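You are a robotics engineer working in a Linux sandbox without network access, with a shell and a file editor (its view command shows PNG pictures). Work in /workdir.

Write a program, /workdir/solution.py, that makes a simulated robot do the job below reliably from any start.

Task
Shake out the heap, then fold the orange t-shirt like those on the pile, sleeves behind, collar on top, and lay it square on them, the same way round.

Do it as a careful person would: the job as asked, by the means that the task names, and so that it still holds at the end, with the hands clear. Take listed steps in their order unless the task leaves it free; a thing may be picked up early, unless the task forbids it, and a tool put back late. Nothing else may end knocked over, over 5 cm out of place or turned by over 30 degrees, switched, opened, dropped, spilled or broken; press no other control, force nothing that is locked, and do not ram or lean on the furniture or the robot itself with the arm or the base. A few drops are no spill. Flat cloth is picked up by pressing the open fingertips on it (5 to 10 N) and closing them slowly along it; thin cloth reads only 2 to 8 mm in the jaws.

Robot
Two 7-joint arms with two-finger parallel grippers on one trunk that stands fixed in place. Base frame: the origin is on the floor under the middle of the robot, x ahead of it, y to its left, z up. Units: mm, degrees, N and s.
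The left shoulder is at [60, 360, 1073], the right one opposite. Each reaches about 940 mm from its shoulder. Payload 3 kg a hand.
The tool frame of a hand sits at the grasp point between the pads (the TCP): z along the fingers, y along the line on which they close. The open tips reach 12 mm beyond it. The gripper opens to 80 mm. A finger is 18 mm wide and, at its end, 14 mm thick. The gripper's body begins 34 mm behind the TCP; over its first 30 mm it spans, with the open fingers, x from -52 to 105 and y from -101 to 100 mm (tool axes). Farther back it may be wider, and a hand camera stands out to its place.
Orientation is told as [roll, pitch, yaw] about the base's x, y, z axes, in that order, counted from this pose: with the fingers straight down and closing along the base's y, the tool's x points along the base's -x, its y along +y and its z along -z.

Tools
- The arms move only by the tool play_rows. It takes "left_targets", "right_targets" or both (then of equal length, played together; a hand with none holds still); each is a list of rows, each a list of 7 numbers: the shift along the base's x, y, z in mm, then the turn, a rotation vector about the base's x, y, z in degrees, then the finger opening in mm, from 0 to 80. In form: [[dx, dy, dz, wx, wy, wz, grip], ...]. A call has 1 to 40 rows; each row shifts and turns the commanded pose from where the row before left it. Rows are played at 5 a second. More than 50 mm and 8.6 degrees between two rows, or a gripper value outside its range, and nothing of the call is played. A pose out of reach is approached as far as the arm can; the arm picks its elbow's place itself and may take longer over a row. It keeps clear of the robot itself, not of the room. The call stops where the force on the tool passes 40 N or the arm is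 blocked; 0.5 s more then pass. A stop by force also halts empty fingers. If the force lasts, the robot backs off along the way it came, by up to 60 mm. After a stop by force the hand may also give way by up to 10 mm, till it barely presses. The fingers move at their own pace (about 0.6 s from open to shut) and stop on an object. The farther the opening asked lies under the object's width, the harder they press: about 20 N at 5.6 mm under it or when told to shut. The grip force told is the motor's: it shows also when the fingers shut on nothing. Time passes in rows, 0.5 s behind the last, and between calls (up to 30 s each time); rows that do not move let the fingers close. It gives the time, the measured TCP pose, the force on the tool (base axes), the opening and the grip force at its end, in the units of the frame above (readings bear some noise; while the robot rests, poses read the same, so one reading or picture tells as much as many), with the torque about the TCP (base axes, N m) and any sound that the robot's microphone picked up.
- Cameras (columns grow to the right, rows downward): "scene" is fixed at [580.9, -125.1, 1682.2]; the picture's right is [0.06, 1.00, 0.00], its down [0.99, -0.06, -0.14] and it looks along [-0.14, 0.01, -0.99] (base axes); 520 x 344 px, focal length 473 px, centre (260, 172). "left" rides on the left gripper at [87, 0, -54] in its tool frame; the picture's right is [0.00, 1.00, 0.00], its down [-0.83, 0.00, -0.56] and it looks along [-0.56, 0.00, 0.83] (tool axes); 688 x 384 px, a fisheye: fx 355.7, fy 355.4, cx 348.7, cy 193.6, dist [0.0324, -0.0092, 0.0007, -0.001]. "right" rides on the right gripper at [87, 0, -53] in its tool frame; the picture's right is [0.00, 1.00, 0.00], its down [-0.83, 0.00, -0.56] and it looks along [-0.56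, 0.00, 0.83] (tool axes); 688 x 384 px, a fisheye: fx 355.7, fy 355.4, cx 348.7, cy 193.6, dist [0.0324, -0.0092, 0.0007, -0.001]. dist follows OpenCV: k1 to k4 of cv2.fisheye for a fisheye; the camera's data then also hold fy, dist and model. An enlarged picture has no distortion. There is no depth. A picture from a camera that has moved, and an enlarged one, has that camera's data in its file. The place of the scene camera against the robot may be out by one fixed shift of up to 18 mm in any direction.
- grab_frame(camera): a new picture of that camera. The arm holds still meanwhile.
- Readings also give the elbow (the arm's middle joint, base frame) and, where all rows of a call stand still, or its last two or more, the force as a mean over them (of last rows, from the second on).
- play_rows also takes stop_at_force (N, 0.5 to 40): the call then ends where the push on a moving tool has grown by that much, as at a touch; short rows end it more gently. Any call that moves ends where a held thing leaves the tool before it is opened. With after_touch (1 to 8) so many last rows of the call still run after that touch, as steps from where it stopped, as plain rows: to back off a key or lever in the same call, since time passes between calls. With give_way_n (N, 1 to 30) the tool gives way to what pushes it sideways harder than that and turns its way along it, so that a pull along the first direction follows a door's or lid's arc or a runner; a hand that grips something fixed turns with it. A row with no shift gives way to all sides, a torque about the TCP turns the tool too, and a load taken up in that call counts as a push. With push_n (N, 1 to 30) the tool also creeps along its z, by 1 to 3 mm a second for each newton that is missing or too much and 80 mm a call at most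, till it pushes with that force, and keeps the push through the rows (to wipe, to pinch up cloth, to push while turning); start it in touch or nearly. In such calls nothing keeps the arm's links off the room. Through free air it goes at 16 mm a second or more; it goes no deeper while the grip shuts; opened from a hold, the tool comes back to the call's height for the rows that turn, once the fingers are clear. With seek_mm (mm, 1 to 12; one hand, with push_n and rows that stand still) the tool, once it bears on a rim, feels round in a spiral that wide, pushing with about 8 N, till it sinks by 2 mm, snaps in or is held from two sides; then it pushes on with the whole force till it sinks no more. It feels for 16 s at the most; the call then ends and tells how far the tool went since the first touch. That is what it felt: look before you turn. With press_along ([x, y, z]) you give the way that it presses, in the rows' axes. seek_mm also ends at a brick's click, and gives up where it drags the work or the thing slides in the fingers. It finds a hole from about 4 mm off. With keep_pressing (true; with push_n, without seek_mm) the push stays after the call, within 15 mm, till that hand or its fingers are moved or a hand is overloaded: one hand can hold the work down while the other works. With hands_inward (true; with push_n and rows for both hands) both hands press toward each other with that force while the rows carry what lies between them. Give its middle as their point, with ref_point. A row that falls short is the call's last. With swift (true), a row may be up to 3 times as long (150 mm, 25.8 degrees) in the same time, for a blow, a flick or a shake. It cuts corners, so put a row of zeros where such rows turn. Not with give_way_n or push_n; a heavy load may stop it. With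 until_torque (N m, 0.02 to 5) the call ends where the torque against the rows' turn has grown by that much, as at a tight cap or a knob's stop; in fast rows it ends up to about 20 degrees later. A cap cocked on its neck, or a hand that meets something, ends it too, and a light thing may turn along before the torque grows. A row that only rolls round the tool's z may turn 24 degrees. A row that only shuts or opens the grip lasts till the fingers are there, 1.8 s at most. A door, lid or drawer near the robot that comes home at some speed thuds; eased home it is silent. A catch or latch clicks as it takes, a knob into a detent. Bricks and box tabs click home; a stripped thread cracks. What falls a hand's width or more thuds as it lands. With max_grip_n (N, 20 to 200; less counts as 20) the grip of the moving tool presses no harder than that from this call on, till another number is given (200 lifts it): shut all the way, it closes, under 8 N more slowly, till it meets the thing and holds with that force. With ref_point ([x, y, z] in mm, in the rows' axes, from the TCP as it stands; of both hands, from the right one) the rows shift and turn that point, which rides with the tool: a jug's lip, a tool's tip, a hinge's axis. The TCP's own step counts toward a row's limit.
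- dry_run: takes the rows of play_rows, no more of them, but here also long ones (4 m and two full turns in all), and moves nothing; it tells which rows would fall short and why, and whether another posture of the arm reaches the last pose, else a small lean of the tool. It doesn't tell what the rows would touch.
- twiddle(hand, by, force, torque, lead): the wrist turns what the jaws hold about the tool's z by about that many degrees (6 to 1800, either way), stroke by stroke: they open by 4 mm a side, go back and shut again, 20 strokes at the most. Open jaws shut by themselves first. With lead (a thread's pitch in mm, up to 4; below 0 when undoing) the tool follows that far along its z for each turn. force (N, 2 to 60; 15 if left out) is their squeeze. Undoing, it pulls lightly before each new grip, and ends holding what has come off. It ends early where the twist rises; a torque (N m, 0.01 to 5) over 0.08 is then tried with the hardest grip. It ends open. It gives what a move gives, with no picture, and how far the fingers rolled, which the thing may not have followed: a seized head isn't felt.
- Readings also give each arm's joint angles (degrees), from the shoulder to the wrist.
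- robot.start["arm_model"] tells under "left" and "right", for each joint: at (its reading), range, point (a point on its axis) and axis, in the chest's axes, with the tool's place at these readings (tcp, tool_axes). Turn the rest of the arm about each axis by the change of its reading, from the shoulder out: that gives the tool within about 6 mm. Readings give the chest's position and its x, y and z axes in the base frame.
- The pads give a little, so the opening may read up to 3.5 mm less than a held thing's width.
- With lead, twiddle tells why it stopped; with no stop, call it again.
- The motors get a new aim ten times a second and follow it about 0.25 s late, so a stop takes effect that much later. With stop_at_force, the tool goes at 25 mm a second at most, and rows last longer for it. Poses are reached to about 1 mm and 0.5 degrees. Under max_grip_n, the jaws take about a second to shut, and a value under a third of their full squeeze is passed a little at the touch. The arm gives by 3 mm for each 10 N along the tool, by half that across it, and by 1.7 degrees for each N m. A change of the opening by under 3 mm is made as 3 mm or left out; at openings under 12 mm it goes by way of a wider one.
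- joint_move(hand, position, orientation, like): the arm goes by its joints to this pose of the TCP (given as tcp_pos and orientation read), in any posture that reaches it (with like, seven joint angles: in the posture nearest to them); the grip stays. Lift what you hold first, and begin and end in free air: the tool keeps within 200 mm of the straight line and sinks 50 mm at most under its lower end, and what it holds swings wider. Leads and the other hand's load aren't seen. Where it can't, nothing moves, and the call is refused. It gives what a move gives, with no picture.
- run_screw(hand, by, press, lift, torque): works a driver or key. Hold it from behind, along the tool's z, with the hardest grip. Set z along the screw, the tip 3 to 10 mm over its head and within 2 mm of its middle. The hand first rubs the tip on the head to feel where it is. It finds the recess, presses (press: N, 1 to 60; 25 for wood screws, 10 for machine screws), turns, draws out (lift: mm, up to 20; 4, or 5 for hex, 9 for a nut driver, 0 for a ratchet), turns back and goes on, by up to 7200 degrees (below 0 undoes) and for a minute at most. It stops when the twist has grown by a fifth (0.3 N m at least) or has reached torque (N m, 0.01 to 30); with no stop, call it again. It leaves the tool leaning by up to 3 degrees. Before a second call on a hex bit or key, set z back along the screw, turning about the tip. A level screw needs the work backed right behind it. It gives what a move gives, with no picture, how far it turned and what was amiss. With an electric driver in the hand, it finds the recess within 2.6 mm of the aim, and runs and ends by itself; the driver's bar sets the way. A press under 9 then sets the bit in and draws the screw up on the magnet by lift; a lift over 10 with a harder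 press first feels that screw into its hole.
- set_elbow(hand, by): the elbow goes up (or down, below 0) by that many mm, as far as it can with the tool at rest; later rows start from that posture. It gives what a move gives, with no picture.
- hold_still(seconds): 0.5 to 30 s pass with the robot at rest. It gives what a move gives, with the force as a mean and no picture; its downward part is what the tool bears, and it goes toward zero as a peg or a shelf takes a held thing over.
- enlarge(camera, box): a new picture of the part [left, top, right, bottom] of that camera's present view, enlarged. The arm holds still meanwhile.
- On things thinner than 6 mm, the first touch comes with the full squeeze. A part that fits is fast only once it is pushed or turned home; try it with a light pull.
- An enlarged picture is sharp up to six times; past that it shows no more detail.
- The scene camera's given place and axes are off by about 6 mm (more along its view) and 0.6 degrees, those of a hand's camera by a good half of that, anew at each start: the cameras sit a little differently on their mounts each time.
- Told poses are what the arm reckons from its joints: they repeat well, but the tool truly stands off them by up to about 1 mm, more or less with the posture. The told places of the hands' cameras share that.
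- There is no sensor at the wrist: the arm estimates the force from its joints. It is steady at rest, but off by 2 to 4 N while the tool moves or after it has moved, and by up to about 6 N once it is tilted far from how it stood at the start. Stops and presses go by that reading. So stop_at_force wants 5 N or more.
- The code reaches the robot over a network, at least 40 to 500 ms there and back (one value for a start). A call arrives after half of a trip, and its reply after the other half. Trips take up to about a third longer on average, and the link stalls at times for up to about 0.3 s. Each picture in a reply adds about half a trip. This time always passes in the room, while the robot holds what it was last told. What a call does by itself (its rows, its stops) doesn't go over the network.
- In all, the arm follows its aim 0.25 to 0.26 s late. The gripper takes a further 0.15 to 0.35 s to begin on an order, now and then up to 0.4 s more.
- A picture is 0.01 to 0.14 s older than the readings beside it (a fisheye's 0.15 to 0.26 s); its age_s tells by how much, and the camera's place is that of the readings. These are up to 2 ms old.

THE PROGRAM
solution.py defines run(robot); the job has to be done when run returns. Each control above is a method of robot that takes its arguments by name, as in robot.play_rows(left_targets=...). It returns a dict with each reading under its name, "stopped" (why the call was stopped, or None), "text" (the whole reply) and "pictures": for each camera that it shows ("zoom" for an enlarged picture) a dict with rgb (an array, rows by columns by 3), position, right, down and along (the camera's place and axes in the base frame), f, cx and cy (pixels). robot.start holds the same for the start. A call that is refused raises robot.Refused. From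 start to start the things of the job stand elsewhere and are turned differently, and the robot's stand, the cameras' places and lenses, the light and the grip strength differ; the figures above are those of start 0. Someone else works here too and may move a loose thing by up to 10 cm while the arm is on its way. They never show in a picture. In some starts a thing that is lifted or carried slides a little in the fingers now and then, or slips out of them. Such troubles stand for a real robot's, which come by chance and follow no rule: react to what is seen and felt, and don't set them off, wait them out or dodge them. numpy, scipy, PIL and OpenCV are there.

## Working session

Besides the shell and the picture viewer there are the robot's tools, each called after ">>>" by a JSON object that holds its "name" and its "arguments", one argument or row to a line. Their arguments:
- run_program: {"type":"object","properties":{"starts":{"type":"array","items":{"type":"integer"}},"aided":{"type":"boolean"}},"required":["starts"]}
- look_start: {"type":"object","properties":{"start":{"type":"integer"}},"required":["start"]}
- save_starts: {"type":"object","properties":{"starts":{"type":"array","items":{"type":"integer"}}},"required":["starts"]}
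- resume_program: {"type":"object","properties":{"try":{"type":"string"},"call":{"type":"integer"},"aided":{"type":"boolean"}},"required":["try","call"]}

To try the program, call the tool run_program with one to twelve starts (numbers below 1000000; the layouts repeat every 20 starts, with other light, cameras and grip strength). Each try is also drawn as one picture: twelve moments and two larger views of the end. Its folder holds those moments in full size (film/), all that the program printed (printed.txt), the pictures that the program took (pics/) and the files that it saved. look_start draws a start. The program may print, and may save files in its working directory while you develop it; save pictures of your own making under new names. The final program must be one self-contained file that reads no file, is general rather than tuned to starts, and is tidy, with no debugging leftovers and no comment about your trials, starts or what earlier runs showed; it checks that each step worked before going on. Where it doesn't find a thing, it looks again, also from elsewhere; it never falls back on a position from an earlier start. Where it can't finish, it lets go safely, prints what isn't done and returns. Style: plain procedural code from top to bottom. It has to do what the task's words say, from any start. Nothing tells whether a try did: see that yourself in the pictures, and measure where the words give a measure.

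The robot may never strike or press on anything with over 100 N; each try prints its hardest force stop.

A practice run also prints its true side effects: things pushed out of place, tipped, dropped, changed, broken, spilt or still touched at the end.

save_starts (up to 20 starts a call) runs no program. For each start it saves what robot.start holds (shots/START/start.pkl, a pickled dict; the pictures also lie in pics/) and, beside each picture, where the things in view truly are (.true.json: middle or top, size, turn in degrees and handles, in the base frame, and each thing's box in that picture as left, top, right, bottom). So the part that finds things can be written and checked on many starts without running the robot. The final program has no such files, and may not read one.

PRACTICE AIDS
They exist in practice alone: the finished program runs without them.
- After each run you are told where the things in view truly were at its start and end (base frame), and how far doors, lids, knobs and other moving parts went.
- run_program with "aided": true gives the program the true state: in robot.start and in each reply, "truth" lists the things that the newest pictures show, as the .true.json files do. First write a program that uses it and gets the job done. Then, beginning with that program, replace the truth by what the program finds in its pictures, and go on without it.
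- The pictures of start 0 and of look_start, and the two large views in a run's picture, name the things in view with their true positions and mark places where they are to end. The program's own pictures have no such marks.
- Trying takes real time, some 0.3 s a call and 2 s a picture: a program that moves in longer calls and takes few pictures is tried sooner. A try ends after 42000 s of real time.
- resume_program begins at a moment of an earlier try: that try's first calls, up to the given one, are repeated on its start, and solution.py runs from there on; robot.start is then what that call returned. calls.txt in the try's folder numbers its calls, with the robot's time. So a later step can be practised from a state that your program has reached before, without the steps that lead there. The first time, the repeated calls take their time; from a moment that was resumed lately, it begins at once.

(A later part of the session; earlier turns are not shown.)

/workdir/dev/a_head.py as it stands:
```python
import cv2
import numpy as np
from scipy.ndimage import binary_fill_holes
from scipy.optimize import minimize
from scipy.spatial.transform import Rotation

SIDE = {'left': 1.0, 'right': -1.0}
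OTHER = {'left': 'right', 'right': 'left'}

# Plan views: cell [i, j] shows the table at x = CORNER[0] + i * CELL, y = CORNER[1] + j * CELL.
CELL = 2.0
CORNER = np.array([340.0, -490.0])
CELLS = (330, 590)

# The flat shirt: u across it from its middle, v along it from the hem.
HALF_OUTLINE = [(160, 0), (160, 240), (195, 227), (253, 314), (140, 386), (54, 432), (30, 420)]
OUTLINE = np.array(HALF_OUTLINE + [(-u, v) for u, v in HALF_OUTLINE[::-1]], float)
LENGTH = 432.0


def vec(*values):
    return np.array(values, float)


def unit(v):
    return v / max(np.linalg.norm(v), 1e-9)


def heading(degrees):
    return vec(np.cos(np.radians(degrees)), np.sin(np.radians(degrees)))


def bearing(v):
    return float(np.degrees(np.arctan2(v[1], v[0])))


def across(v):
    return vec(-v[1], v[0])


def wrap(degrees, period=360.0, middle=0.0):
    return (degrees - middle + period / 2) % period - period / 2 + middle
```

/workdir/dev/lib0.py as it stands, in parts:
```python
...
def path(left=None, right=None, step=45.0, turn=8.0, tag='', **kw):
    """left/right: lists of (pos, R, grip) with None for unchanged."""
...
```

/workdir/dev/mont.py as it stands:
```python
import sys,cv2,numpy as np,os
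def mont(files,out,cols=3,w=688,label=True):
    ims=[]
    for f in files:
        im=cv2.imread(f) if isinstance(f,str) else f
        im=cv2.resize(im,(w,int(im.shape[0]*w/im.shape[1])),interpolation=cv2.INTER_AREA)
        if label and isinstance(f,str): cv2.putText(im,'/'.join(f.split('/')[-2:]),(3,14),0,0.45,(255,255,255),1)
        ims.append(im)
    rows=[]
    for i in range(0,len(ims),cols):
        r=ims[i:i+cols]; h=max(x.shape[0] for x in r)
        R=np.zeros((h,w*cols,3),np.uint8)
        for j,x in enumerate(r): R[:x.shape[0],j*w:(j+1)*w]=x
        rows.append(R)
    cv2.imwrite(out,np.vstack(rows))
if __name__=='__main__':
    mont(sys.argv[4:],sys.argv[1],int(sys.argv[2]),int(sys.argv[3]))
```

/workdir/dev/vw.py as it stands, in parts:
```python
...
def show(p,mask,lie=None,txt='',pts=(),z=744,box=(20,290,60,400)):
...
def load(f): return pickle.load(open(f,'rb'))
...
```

View /tmp/m.png

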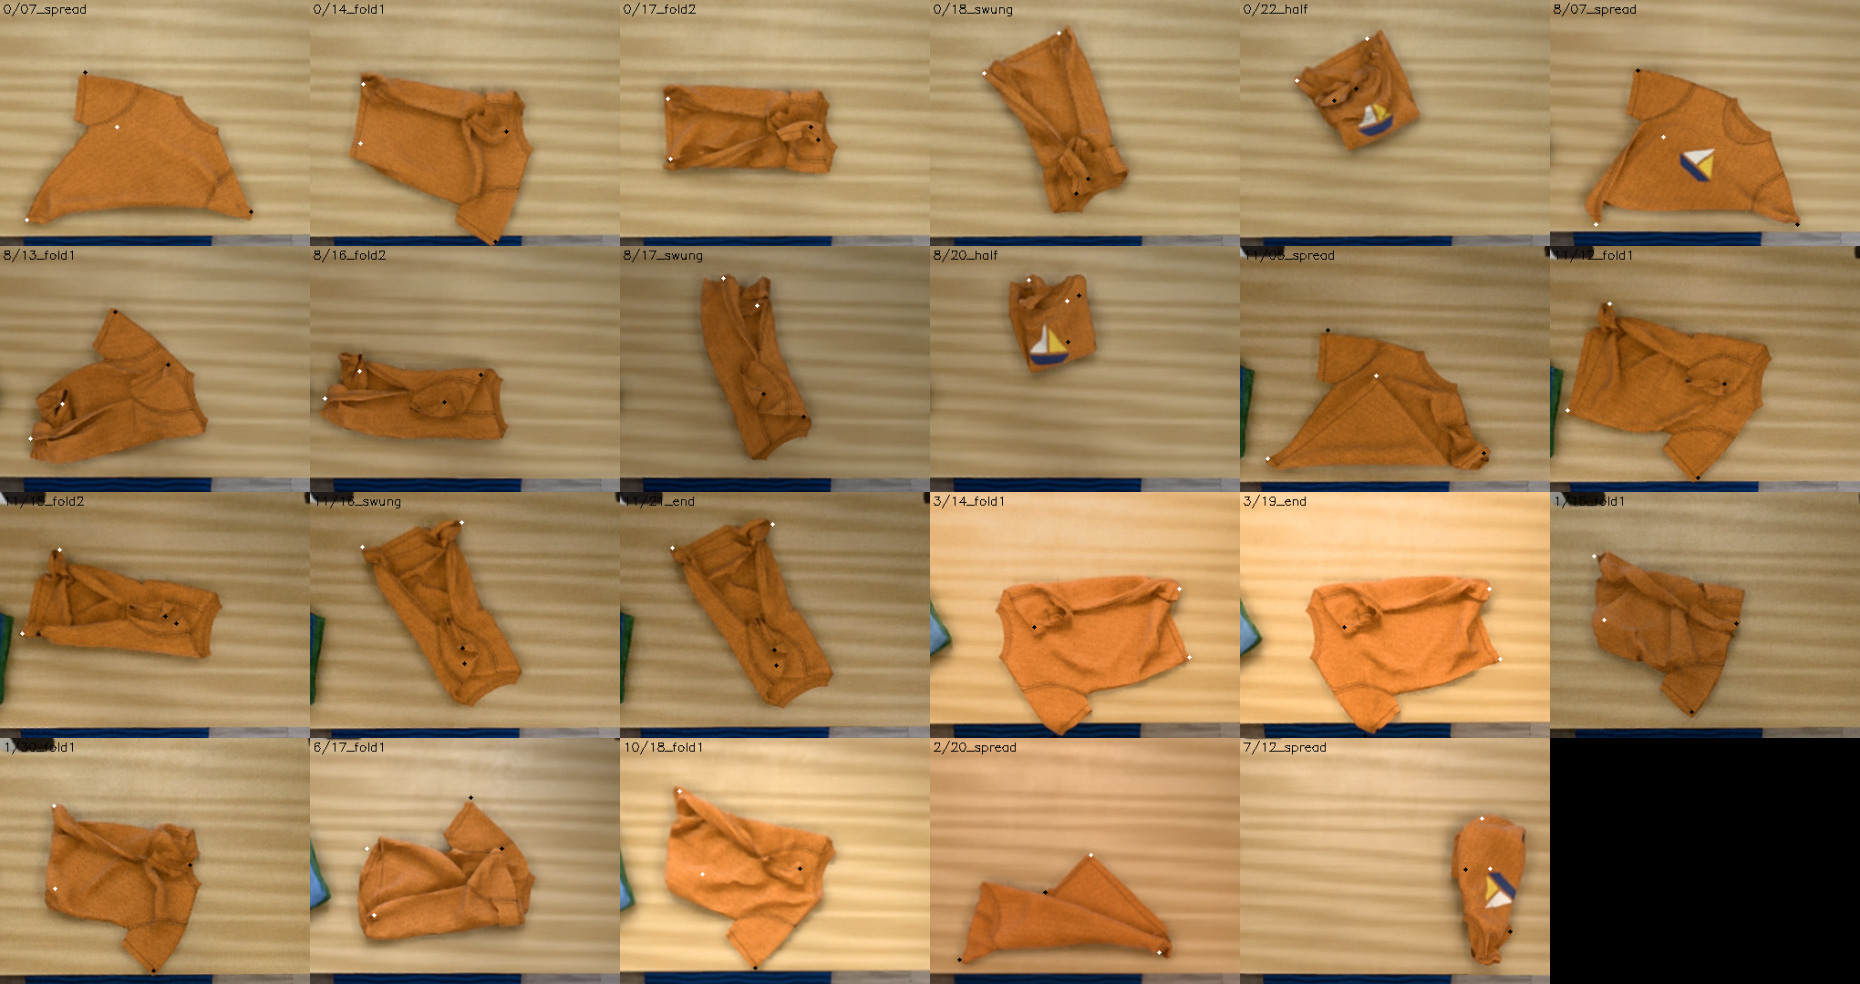

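```bash
cd /workdir; cat > /tmp/a.py <<'E'
import sys; sys.path.insert(0,'/workdir/dev')
from vw import *
ims=[]
for f in sorted(glob.glob('/workdir/runs/010*/*laid_scene.pkl'))+sorted(glob.glob('/workdir/runs/010*/*away_scene.pkl'))[:2]:
    p,T=load(f); ims.append(show(p,None,None,f[22:-10]+' %.2f'%T['small']['lies_open'],pts=T['small']['own_corners'],box=(0,290,90,380)))
mont(ims,'/tmp/m.png',5,330)
E
rm -f /tmp/m.png; python3 /tmp/a.py; ls runs/010_start8/*.pkl runs/010_start11/*.pkl | sed 's/.*start//' | tr '\n' ' '
```

```text
11/01_heap.pkl 11/02_pinch_right.pkl 11/03_heap.pkl 11/04_pinch_left.pkl 11/05_spread.pkl 11/06_pinch_left.pkl 11/07_pinch_right.pkl 11/08_hang_left.pkl 11/09_hang_right.pkl 11/10_laid_scene.pkl 11/11_away_scene.pkl 11/12_fold1.pkl 11/13_pinch_left.pkl 11/14_pinch_right.pkl 11/15_fold2.pkl 11/16_swung.pkl 11/17_pinch_left.pkl 11/18_pinch_right.pkl 11/19_pinch_left.pkl 11/20_pinch_right.pkl 11/21_end.pkl 8/01_heap.pkl 8/02_pinch_right.pkl 8/03_heap.pkl 8/04_pinch_left.pkl 8/05_heap.pkl 8/06_pinch_right.pkl 8/07_spread.pkl 8/08_pinch_left.pkl 8/09_pinch_right.pkl 8/10_hang_left.pkl 8/11_hang_right.pkl 8/12_laid_scene.pkl 8/13_fold1.pkl 8/14_pinch_left.pkl 8/15_pinch_right.pkl 8/16_fold2.pkl 8/17_swung.pkl 8/18_pinch_left.pkl 8/19_pinch_right.pkl 8/20_half.pkl 8/21_pile.pkl 8/22_pinch_left.pkl 8/23_climb_scene.pkl 8/24_placed.pkl 8/25_placed.pkl 
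```

View /tmp/m.png

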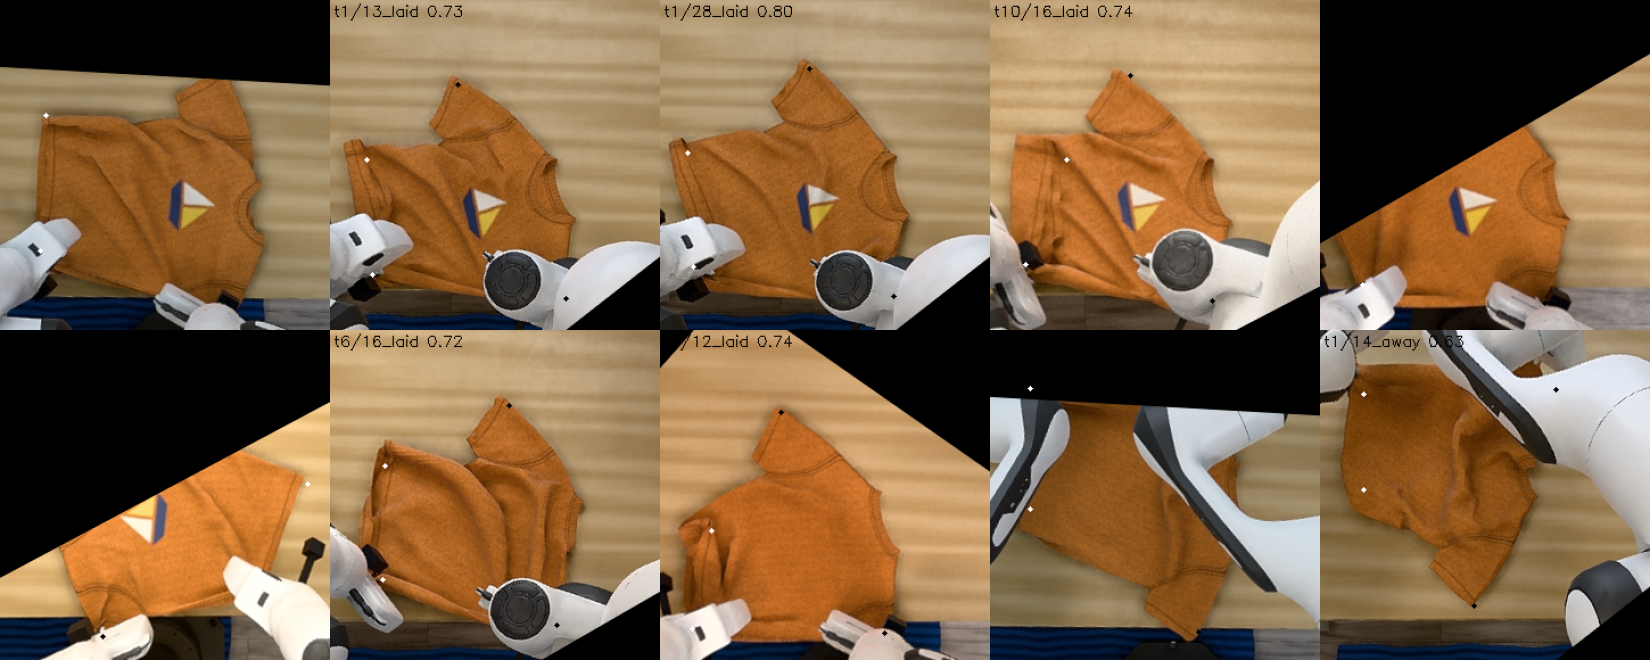

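```bash
cd /workdir; cat > /tmp/a.py <<'E'
import sys; sys.path.insert(0,'/workdir/dev')
from vw import *
ims=[]
for a in ('8/08','8/09','8/14','8/15','8/18','8/19','8/22','11/06','11/07','11/13','11/14','11/17','11/19','9/1[0-9]_pinch_right','3/1[56]','6/12'):
  for f in sorted(glob.glob('/workdir/runs/010_start'+a+'*.pkl'))[:2]:
    p,T=load(f); im=p['rgb'][150:384,200:500,::-1].copy(); cv2.putText(im,f[22:-4],(3,14),0,0.5,(255,255,255),1); ims.append(im)
mont(ims,'/tmp/m2.png',6,300)
E
python3 /tmp/a.py
```

```text
(no output)
```

View /tmp/m2.png

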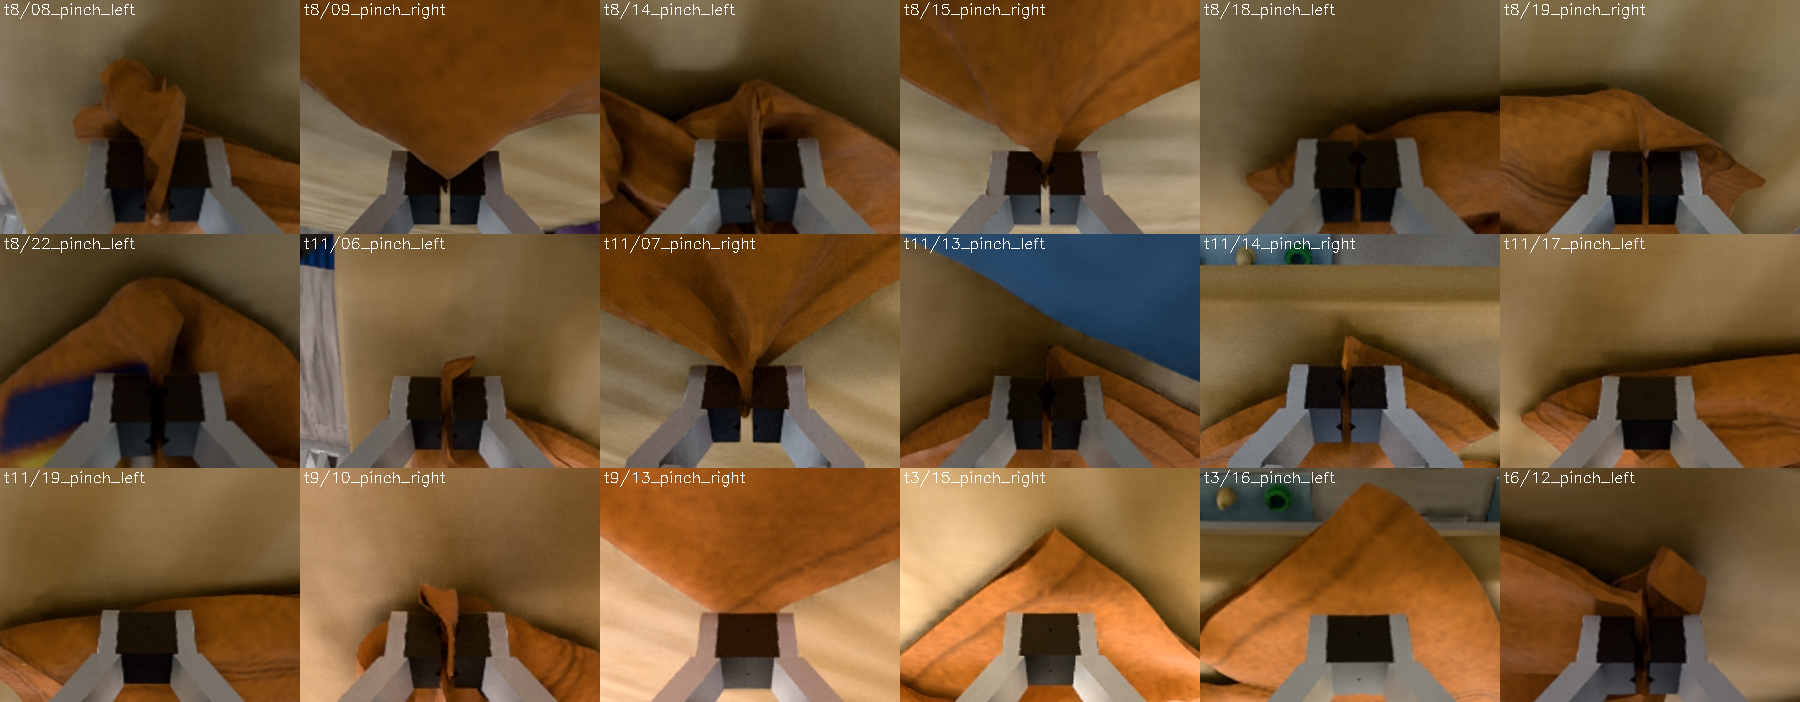

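```bash
cd /workdir; cat > /tmp/a.py <<'E'
import sys; sys.path.insert(0,'/workdir/dev')
from vw import *
ims=[]
for k in (8,0):
  fs=sorted(glob.glob(f'/workdir/runs/010_start{k}/*.pkl'))
  for f in fs[-6:]:
    if 'pinch' in f or '_pile' in f: continue
    p,T=load(f); im=p['rgb'][:,:,::-1]
    if 'half' in f: im=im[40:200,170:450]
    elif 'scene' not in f: im=im[20:340,60:630]
    im=im.copy(); cv2.putText(im,f[22:-4],(3,14),0,0.5,(255,255,255),1); ims.append(im)
mont(ims,'/tmp/m2.png',4,450)
E
python3 /tmp/a.py; grep -A14 "STAGE pile" runs/010_start8/log.txt | grep -v " pic " | cut -c1-150
```

```text
3452 169.8 STAGE pile
3452 169.8 packet [749,40.1] 10.1 204 175
3460 172.9     glide<view_pile<transport L [641,420,1150] miss 1 gap 79.8 F [-1,-2,0] J [-19,35,24,58,-13,124,1] R [430,-501,1081] miss 1 gap 79.8 F [
3462 172.9 pile [625,437,771] 27.0
3476 176.4     glide<pinch_once<pinch L [670,86.0,766] miss 1 gap 43.7 F [-1,-1,3] J [1,51,26,95,-30,42,12]
3551 180.0     pinch_once<pinch<transport L [670,85.2,760] miss 6 gap 3.4 F [-1,-2,7] J [1,51,26,95,-31,41,12]
3571 181.1     pinch_once<pinch<transport L [670,86.4,773] miss 5 gap 3.4 F [1,-1,-2] J [1,50,26,96,-30,42,11]
3571 181.1 PINCH pile [l,across,3.4]
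3637 184.7     glide<transport L [627,416,864] miss 1 gap 3.4 F [0,-1,0] J [-44,27,38,122,-27,39,-70]
3685 186.8     glide<transport L [614,529,807] miss 1 gap 3.4 F [0,-1,0] J [-50,35,32,119,-33,34,-78]
3719 189.1     let_go<transport L [613,529,931] miss 1 gap 50.4 F [0,0,-1] J [-58,20,42,120,-19,46,-87]
3719 189.1 STAGE placed
```

View /tmp/m2.png

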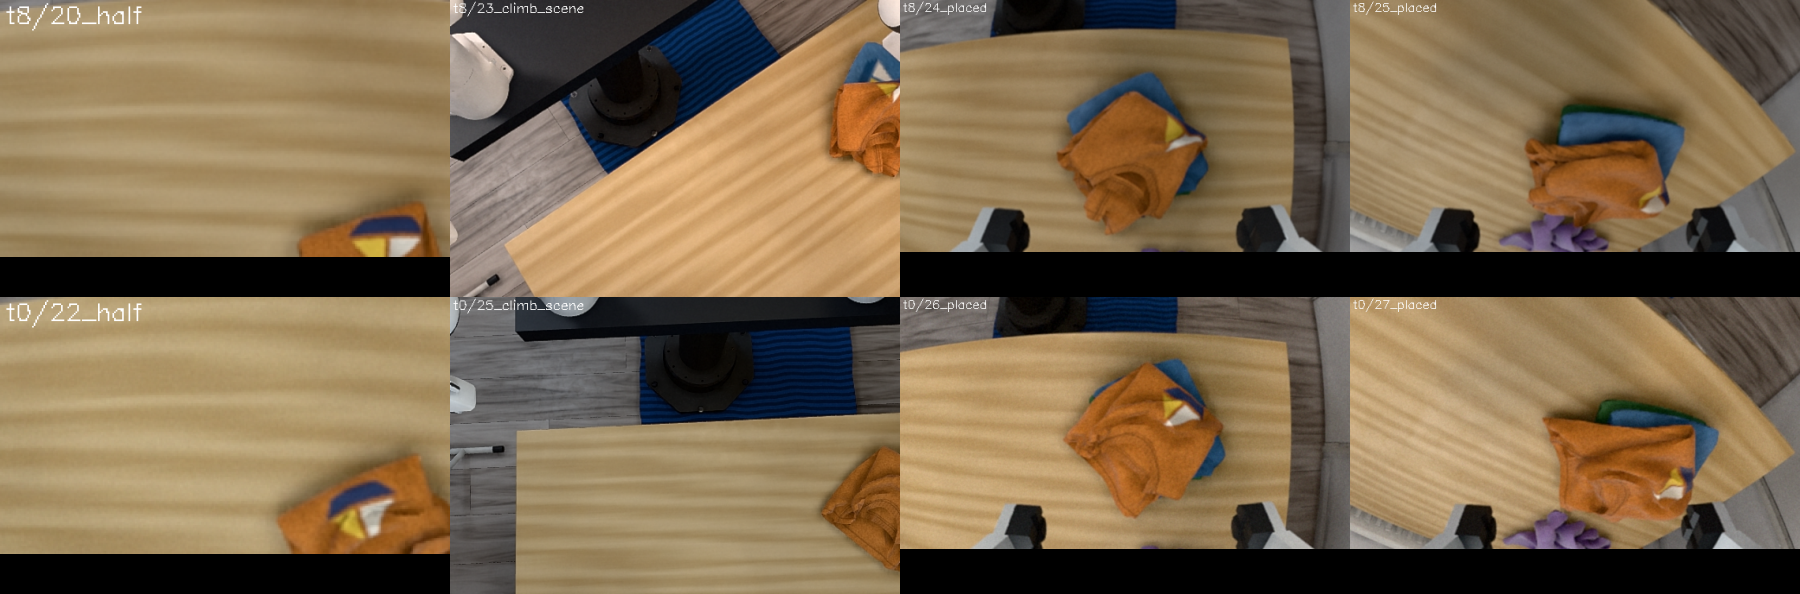

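```bash
cd /workdir; BOX=30,260,80,380 python3 dev/vw.py 7 260 '010_start4/*_heap' '010_start6/*_heap' '010_start7/*_heap' '010_start10/*_heap' '010_start2/*_heap' '010_start[013]/01_heap'
```

```text
(no output)
```

View /tmp/m.png

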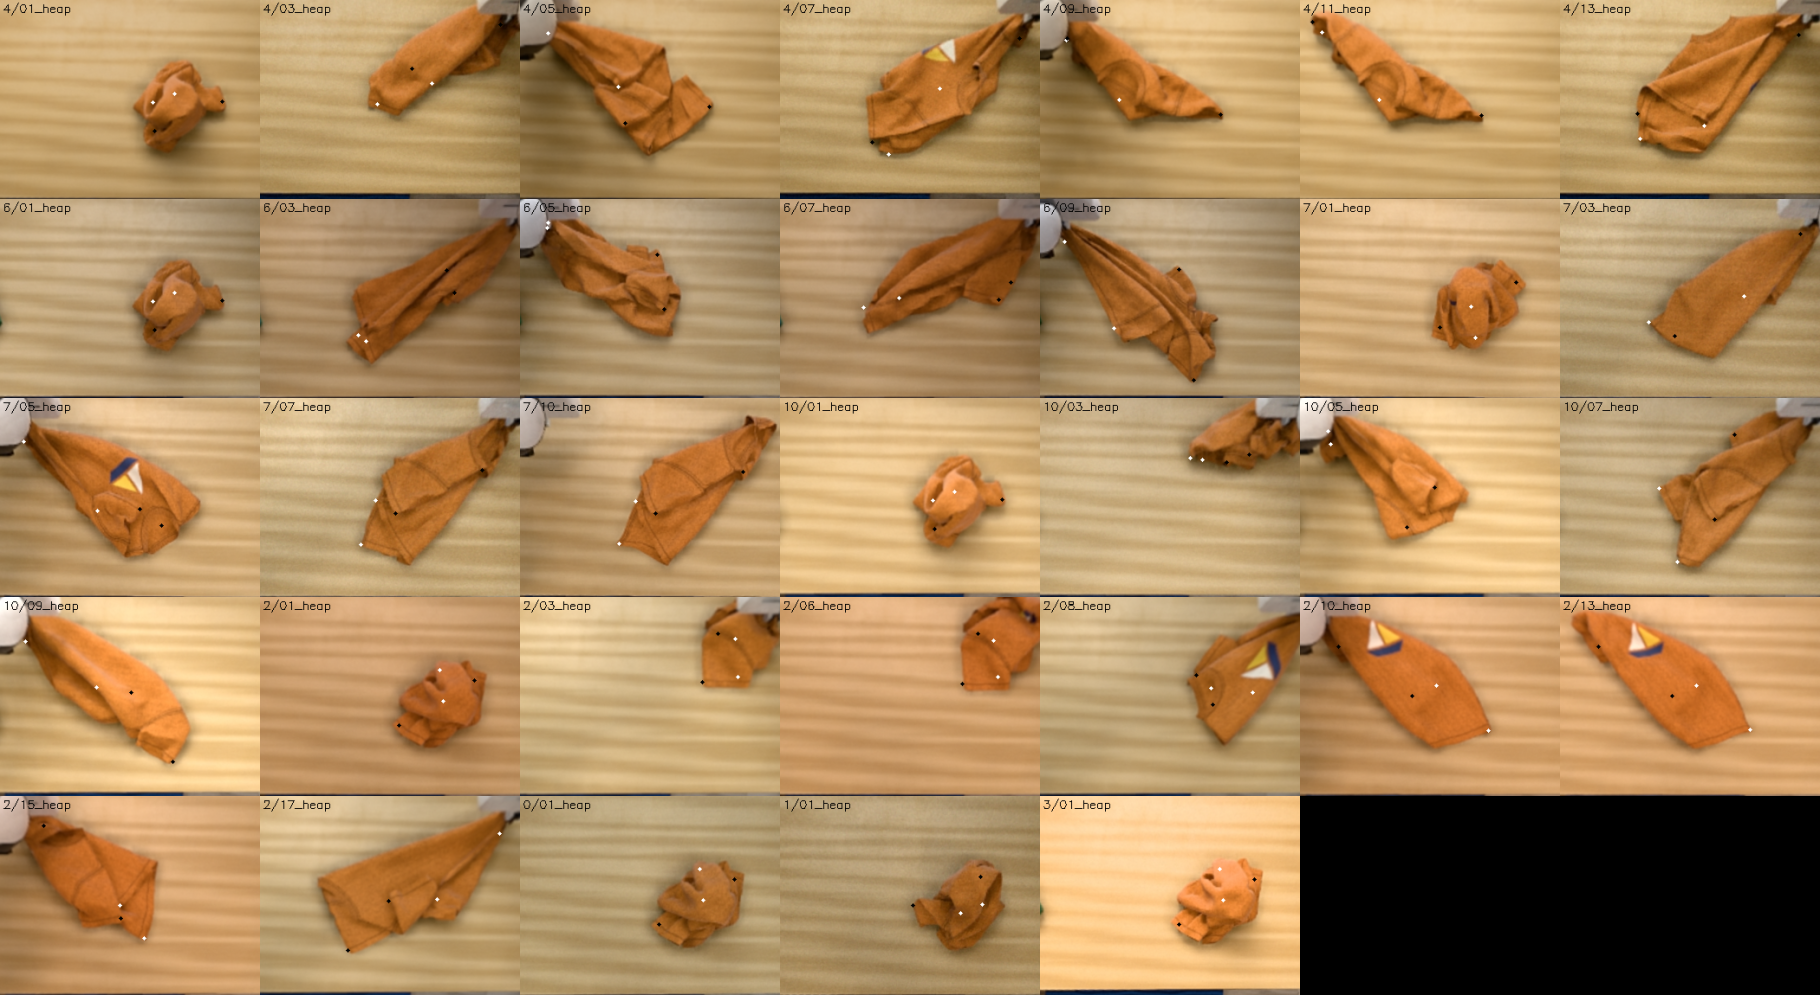

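```bash
cd /workdir; ls dev dev/old; cat dev/build.sh; cat dev/a_head.py dev/b_see.py
```

```text
dev:
a_head.py
b_see.py
build.sh
c_move.py
d_steps.py
e1.py
e2.py
e3.py
e3g.py
e4.py
e5.py
geo.py
lib0.py
log.py
m4.py
m5.py
mock.py
mont.py
old
p1.py
p2.py
p3.py
sl.py
t1.py
vw.py
z_dev.py

dev/old:
b_see.py
c_move.py
d_steps.py
z_dev.py
cd /workdir/dev; cat a_head.py b_see.py c_move.py d_steps.py z_dev.py $1 > ../solution.py
import cv2
import numpy as np
from scipy.ndimage import binary_fill_holes
from scipy.optimize import minimize
from scipy.spatial.transform import Rotation

SIDE = {'left': 1.0, 'right': -1.0}
OTHER = {'left': 'right', 'right': 'left'}

# Plan views: cell [i, j] shows the table at x = CORNER[0] + i * CELL, y = CORNER[1] + j * CELL.
CELL = 2.0
CORNER = np.array([340.0, -490.0])
CELLS = (330, 590)

# The flat shirt: u across it from its middle, v along it from the hem.
HALF_OUTLINE = [(160, 0), (160, 240), (195, 227), (253, 314), (140, 386), (54, 432), (30, 420)]
OUTLINE = np.array(HALF_OUTLINE + [(-u, v) for u, v in HALF_OUTLINE[::-1]], float)
LENGTH = 432.0


def vec(*values):
    return np.array(values, float)


def unit(v):
    return v / max(np.linalg.norm(v), 1e-9)


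def heading(degrees):
    return vec(np.cos(np.radians(degrees)), np.sin(np.radians(degrees)))


def bearing(v):
    return float(np.degrees(np.arctan2(v[1], v[0])))


def across(v):
    return vec(-v[1], v[0])


def wrap(degrees, period=360.0, middle=0.0):
    return (degrees - middle + period / 2) % period - period / 2 + middle


# ---------------------------------------------------------------- seeing

def plan_view(picture, height):
    """The picture as seen from straight above, for things at that height, and which cells it covers."""
    i, j = np.indices(CELLS)
    rays = np.dstack([CORNER[0] + i * CELL, CORNER[1] + j * CELL, np.full(CELLS, height)]) - picture['position']
    x, y, z = (rays @ np.array(picture[axis]) for axis in ('right', 'down', 'along'))
    if picture.get('model') == 'fisheye':
        radius = np.hypot(x, y) + 1e-9
        angle = np.arctan2(radius, z)
        scale = angle * (1 + sum(k * angle ** (2 * n + 2) for n, k in enumerate(picture['dist']))) / radius
    else:
        scale = 1 / np.maximum(z, 1e-3)
    column = (picture['cx'] + picture['f'] * x * scale).astype(np.float32)
    row = (picture['cy'] + picture.get('fy', picture['f']) * y * scale).astype(np.float32)
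    rgb = picture['rgb']
    covered = (z > 0) & (column > 0) & (row > 0) & (column < rgb.shape[1] - 1) & (row < rgb.shape[0] - 1)
    return cv2.remap(rgb, column, row, cv2.INTER_LINEAR).astype(np.float32), covered


def tints(plan, covered):
    """Log ratios red/green and green/blue and log brightness, each counted from the bare wood's."""
    logs = np.log(cv2.GaussianBlur(plan, (0, 0), 0.8) + 6)
    red, yellow, light = logs[..., 0] - logs[..., 1], logs[..., 1] - logs[..., 2], logs[..., 1]
    warm = covered & (red > 0.04) & (yellow > 0.12) & (plan[..., 0] > 70)
    if warm.sum() < 500:
        raise Setback('the table is not in view')
    wood = warm & (red < np.percentile(red[warm], 25) + 0.1)
    return [(layer - np.median(layer[wood])) * covered for layer in (red, yellow, light)]


def largest_patch(mask):
    mask = cv2.morphologyEx(mask.astype(np.uint8), cv2.MORPH_OPEN, np.ones((3, 3), np.uint8))
    count, labels, stats, _ = cv2.connectedComponentsWithStats(mask)
    if count < 2:
        return np.zeros(mask.shape, bool)
    return binary_fill_holes(labels == 1 + np.argmax(stats[1:, cv2.CC_STAT_AREA]))


def places(mask):
    return np.argwhere(mask) * CELL + CORNER


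def orange_patch(picture, height):
    """The shirt's outline, and the cells that have the colours of its print."""
    plan, covered = plan_view(picture, height)
    red, yellow, light = tints(plan, covered)
    return largest_patch((red > 0.15) & (yellow > -0.1) & (plan[..., 0] > 40)), covered & (red < 0.08)


def cut(polygon, normal, offset):
    """The part of the polygon where point @ normal <= offset."""
    depth = polygon @ normal - offset
    kept = []
    for k in range(len(polygon)):
        if (depth[k - 1] < 0) != (depth[k] < 0):
            kept.append(polygon[k] + (polygon[k - 1] - polygon[k]) * depth[k] / (depth[k] - depth[k - 1]))
        if depth[k] < 0:
            kept.append(polygon[k])
    return np.array(kept).reshape(-1, 2)


def folded(lie, points):
    """Points of the flat shirt after the fold of a lie (x, y, turn, fold direction, fold offset)."""
    normal = heading(lie[3])
    beyond = np.maximum(points @ normal - lie[4], 0)
    return points - np.multiply.outer(2 * beyond - np.minimum(beyond, 8), normal)


def on_table(lie, points):
    along = heading(lie[2])
    return lie[:2] + (folded(lie, np.array(points, float)) - (0, 260)) @ np.array([along, across(along)])


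def silhouette(lie):
    canvas = np.zeros(CELLS, np.uint8)
    normal = heading(lie[3])
    for piece in (cut(OUTLINE, normal, lie[4]), cut(OUTLINE, -normal, -lie[4])):
        if len(piece) > 2:
            cells = (on_table(lie, piece) - CORNER) / CELL
            cv2.fillPoly(canvas, [np.int32(cells[:, ::-1] * 16)], 1, shift=4)
    return canvas


def fit_lie(mask, guesses):
    """The lie whose silhouette matches the mask best, and the share of the area that it leaves unmatched."""
    seen = mask.astype(np.uint8)

    def misfit(lie):
        return cv2.countNonZero(cv2.bitwise_xor(silhouette(lie), seen)) / max(mask_area, 1)

    mask_area = cv2.countNonZero(seen)
    results = []
    for lie in sorted(guesses, key=misfit)[:8]:
        for size in (1.0, 0.4):
            simplex = np.vstack([lie, lie + size * np.diag([20, 20, 6, 6, 20])])
            lie = minimize(misfit, lie, method='Nelder-Mead', options={'initial_simplex': simplex, 'maxfev': 220}).x
        results.append((lie, misfit(lie)))
    return min(results, key=lambda result: result[1])


def lies_around(mask):
    """Lies, flat or folded once, that cover about as much as the mask and have the same middle."""
    middle = places(mask).mean(0)
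    folds = [(0, 400)] + [(way, 230 * heading(way)[1] + out) for way in range(0, 360, 15) for out in (10, 45, 80, 120, 160)]
    lies = []
    for way, offset in folds:
        shape = silhouette(vec(670, 100, 0, way, offset)) > 0
        if abs(shape.sum() / mask.sum() - 1.04) < 0.12 or offset == 400:
            u, v = places(shape).mean(0) - (670, 100)
            lies += [vec(*(middle - u * heading(turn) - v * heading(turn + 90)), turn, way, offset) for turn in range(0, 360, 10)]
    return lies
```

```bash
cd /workdir; cat dev/c_move.py
```

```text
# ---------------------------------------------------------------- moving

class Setback(Exception):
    """A step did not work; the text says which."""


rig = {}
hands = {'left': {}, 'right': {}}
TIP = 12.0
PINCH_GAP = 44.0


def tool(pose):
    """The rotation of a pose (x, y, z, yaw, lean x, lean y): fingers down, turned by yaw, tips leaning that way."""
    return Rotation.from_rotvec([pose[5], -pose[4], 0], degrees=True) * Rotation.from_euler('z', pose[3], degrees=True)


def from_shoulder(name, pos):
    return pos[:3] - vec(60, SIDE[name] * 360, 1073)


def note(reply):
    for name, hand in hands.items():
        if name + '_tcp_pos' in reply:
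            pos = np.array(reply[name + '_tcp_pos'], float)
            turn = Rotation.from_euler('xyz', reply[name + '_orientation'], degrees=True)
            fingers = turn.apply([0, 0, -1])
            lean = unit(fingers[:2]) * np.degrees(np.arccos(min(-fingers[2], 1)))
            yaw = bearing((tool(vec(0, 0, 0, 0, *lean)).inv() * turn).apply([1, 0, 0]))
            hand['pose'] = vec(*pos, wrap(yaw, 360, bearing(from_shoulder(name, pos)) - SIDE[name] * 45), *lean)
            hand['gap'] = reply[name + '_finger_gap']
    return reply


def lean_for(name, pos):
    """The lean that the tool needs for the arm to reach pos with ease."""
    out = from_shoulder(name, pos)
    lean = np.radians(np.arange(0, 51))
    lean = lean[pos[2] + 34 * np.cos(lean) - 108 * np.sin(lean) > rig['table'] + 5]
    stretch = np.hypot(np.hypot(out[0], out[1]) - 207 * np.sin(lean) - 88 * np.cos(lean), out[2] + 207 * np.cos(lean) - 88 * np.sin(lean))
    return np.argmax(stretch <= max(stretch.min(), 698)) * unit(out[:2])


def at(name, spot, height, yaw=None, grip=None):
    """A waypoint (pose, grip) with the fingertips at that height over a spot of the table."""
    pos = vec(spot[0], spot[1], rig['table'] + TIP + height)
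    return vec(*pos, yaw_of(name) if yaw is None else yaw, *lean_for(name, pos)), grip


def play(rows, **options):
    count = max(map(len, rows.values()))
    rows = {name: own + [[0] * 6 + [own[-1][6]]] * (count - len(own)) for name, own in rows.items()}
    for first in range(0, count, 40):
        part = {name + '_targets': [[float(x) for x in row] for row in rows[name][first:first + 40]] for name in rows}
        reply = note(rig['robot'].play_rows(**part, **options))
        for name in rows:
            hands[name]['grip'] = part[name + '_targets'][-1][6]
        if reply['stopped']:
            raise Setback('a move was stopped: %s' % reply['stopped'])
    return reply


def rows_along(poses, grip):
    return [[*(b - a)[:3], *(tool(b) * tool(a).inv()).as_rotvec(degrees=True), grip] for a, b in zip(poses, poses[1:])]


def glide(*stops, step=48.0, **options):
    """Goes through the stops in straight lines. A stop gives each moving hand its waypoint."""
    now = {name: (hand['pose'], hand['grip']) for name, hand in hands.items() if any(name in stop for stop in stops)}
    rows = {name: [] for name in now}
    for stop in stops:
        moves = [stop[name][0] - now[name][0] for name in stop]
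        count = int(max(max(np.linalg.norm(m[:3]) / step, np.linalg.norm(m[3:]) / 7.6) for m in moves)) + 1
        for name in now:
            pose, grip = stop.get(name, now[name])
            grip = now[name][1] if grip is None else grip
            rows[name] += rows_along(np.linspace(now[name][0], pose, count + 1), grip)
            now[name] = pose, grip
    return play(rows, **options)


def spot_of(name):
    return hands[name]['pose'][:2]


def yaw_of(name):
    return hands[name]['pose'][3]


def raised(name, by):
    return hands[name]['pose'] + (0, 0, by, 0, 0, 0), None


def parked(name):
    return at(name, (430, SIDE[name] * 500), 330, yaw=0.0, grip=80.0)


def viewpoint(name):
    return vec(525, SIDE[name] * 70, rig['table'] + 560, 0, -13, 0), 80.0


def picture_from(name):
    return note(rig['robot'].grab_frame(camera=name))['pictures'][name]


def look(height=6.0, name='right', holding=False):
    """The shirt's outline from above, seen by one hand while the other is out of the way."""
    stop = {name: viewpoint(name)}
    if not holding:
        stop[OTHER[name]] = parked(OTHER[name])
    glide(stop)
    mask = orange_patch(picture_from(name), rig['table'] + height)[0]
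    if mask.sum() * CELL ** 2 < 12000:
        raise Setback('the orange shirt is not in view')
    return mask


def touch_down(name, spot, yaw, gap):
    """Waypoints above a spot and just over the cloth there, with both fingertips as level as the reach allows."""
    pose = at(name, spot, 15, yaw)[0]
    needed = np.linalg.norm(pose[4:])
    if needed:
        outward = pose[4:] / needed
        sideways = heading(wrap(yaw, 180, bearing(outward)))
        level = sideways * min(needed / max(sideways @ outward, 0.1), 14)
        pose[4:] = level + max(needed - level @ outward, 0) * outward
    return (pose + (0, 0, 100, 0, 0, 0), gap), (pose, gap)


STYLES = {'across': (22, 90, 44, 0, 22), 'wide': (18, 90, 64, 0, 18), 'diag': (24, 0, 40, 0, 44), 'tilt': (13, 0, 42, 8, 34),
          'retry': (32, 90, 56, 0, 32), 'edge': (26, 0, 44, 0, 48), 'edge_deep': (36, 0, 44, 0, 58), 'edge_thin': (18, 0, 44, 0, 40)}


def pinch_once(grasps, wanted, yaws):
    above, down, rows = {}, {}, {}
    for name, (tip, inward) in grasps.items():
        style = wanted
        if style in ('diag', 'tilt') and np.linalg.norm(at(name, tip + 20 * inward, 5)[0][4:]) > 4:
            style = 'across'
        inset, turn, gap, tilt, depth = STYLES[style]
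        yaw = wrap(bearing(inward) + turn - 90, 180, yaws[name])
        above[name], down[name] = touch_down(name, tip + inset * inward, yaw, gap)
        hands[name].update(depth=depth, style=style)
        if tilt:
            above[name][0][4:] += tilt * inward
            down[name][0][4:] += tilt * inward
            openings = np.r_[gap, np.linspace(gap, 12, 8), 0, 0, 0]
            rows[name] = [[*(inward * max(a - b, 0.1) / 2 * 0.85), 0, 0, 0, 0, b] for a, b in zip(openings, openings[1:])]
        else:
            rows[name] = [[0, 0, 0, 0, 0, 0, g] for g in np.r_[np.linspace(gap, 0, 6), 0, 0]]
    glide(above, down)
    play(rows, push_n=7)
    play({name: [[0, 0, 8, 0, 0, 0, 0], [0, 0, 10, 0, 0, 0, 0]] for name in grasps})
    log('PINCH', DEV['tag'], *[(name[0], hands[name]['style'], hands[name]['gap']) for name in grasps])
    peek('pinch', list(grasps))


def pinch(grasps, style, fallback='retry', swing=0.0, yaws=None):
    """Picks up cloth. A grasp is (tip, inward): a point of the outline and the way into the cloth from it."""
    yaws = yaws or {name: -SIDE[name] * 50 - swing / 2 for name in grasps}
    pinch_once(grasps, style, yaws)
    missed = {name: grasps[name] for name in grasps if hands[name]['gap'] < 0.8}
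    if missed:
        pinch_once(missed, fallback, {name: yaw_of(name) if style[:4] == 'edge' else yaws[name] for name in missed})
    check_hold(grasps)


def check_hold(names):
    for name in names:
        if hands[name]['gap'] < 0.8:
            raise Setback('the %s hand holds no cloth' % name)


def let_go(names, gap=50.0):
    """Opens the hands and lifts them off."""
    play({name: [[0, 0, up, 0, 0, 0, gap] for up in (0, 10, 25, 45, 45)] for name in names})


def shake(names):
    down_and_up = [[35, 0, -60, 0, 0, 0, 0], [-35, 0, 60, 0, 0, 0, 0]]
    play({name: down_and_up * 2 + [[0] * 7] * 3 for name in names}, swift=True)
    check_hold(names)
```

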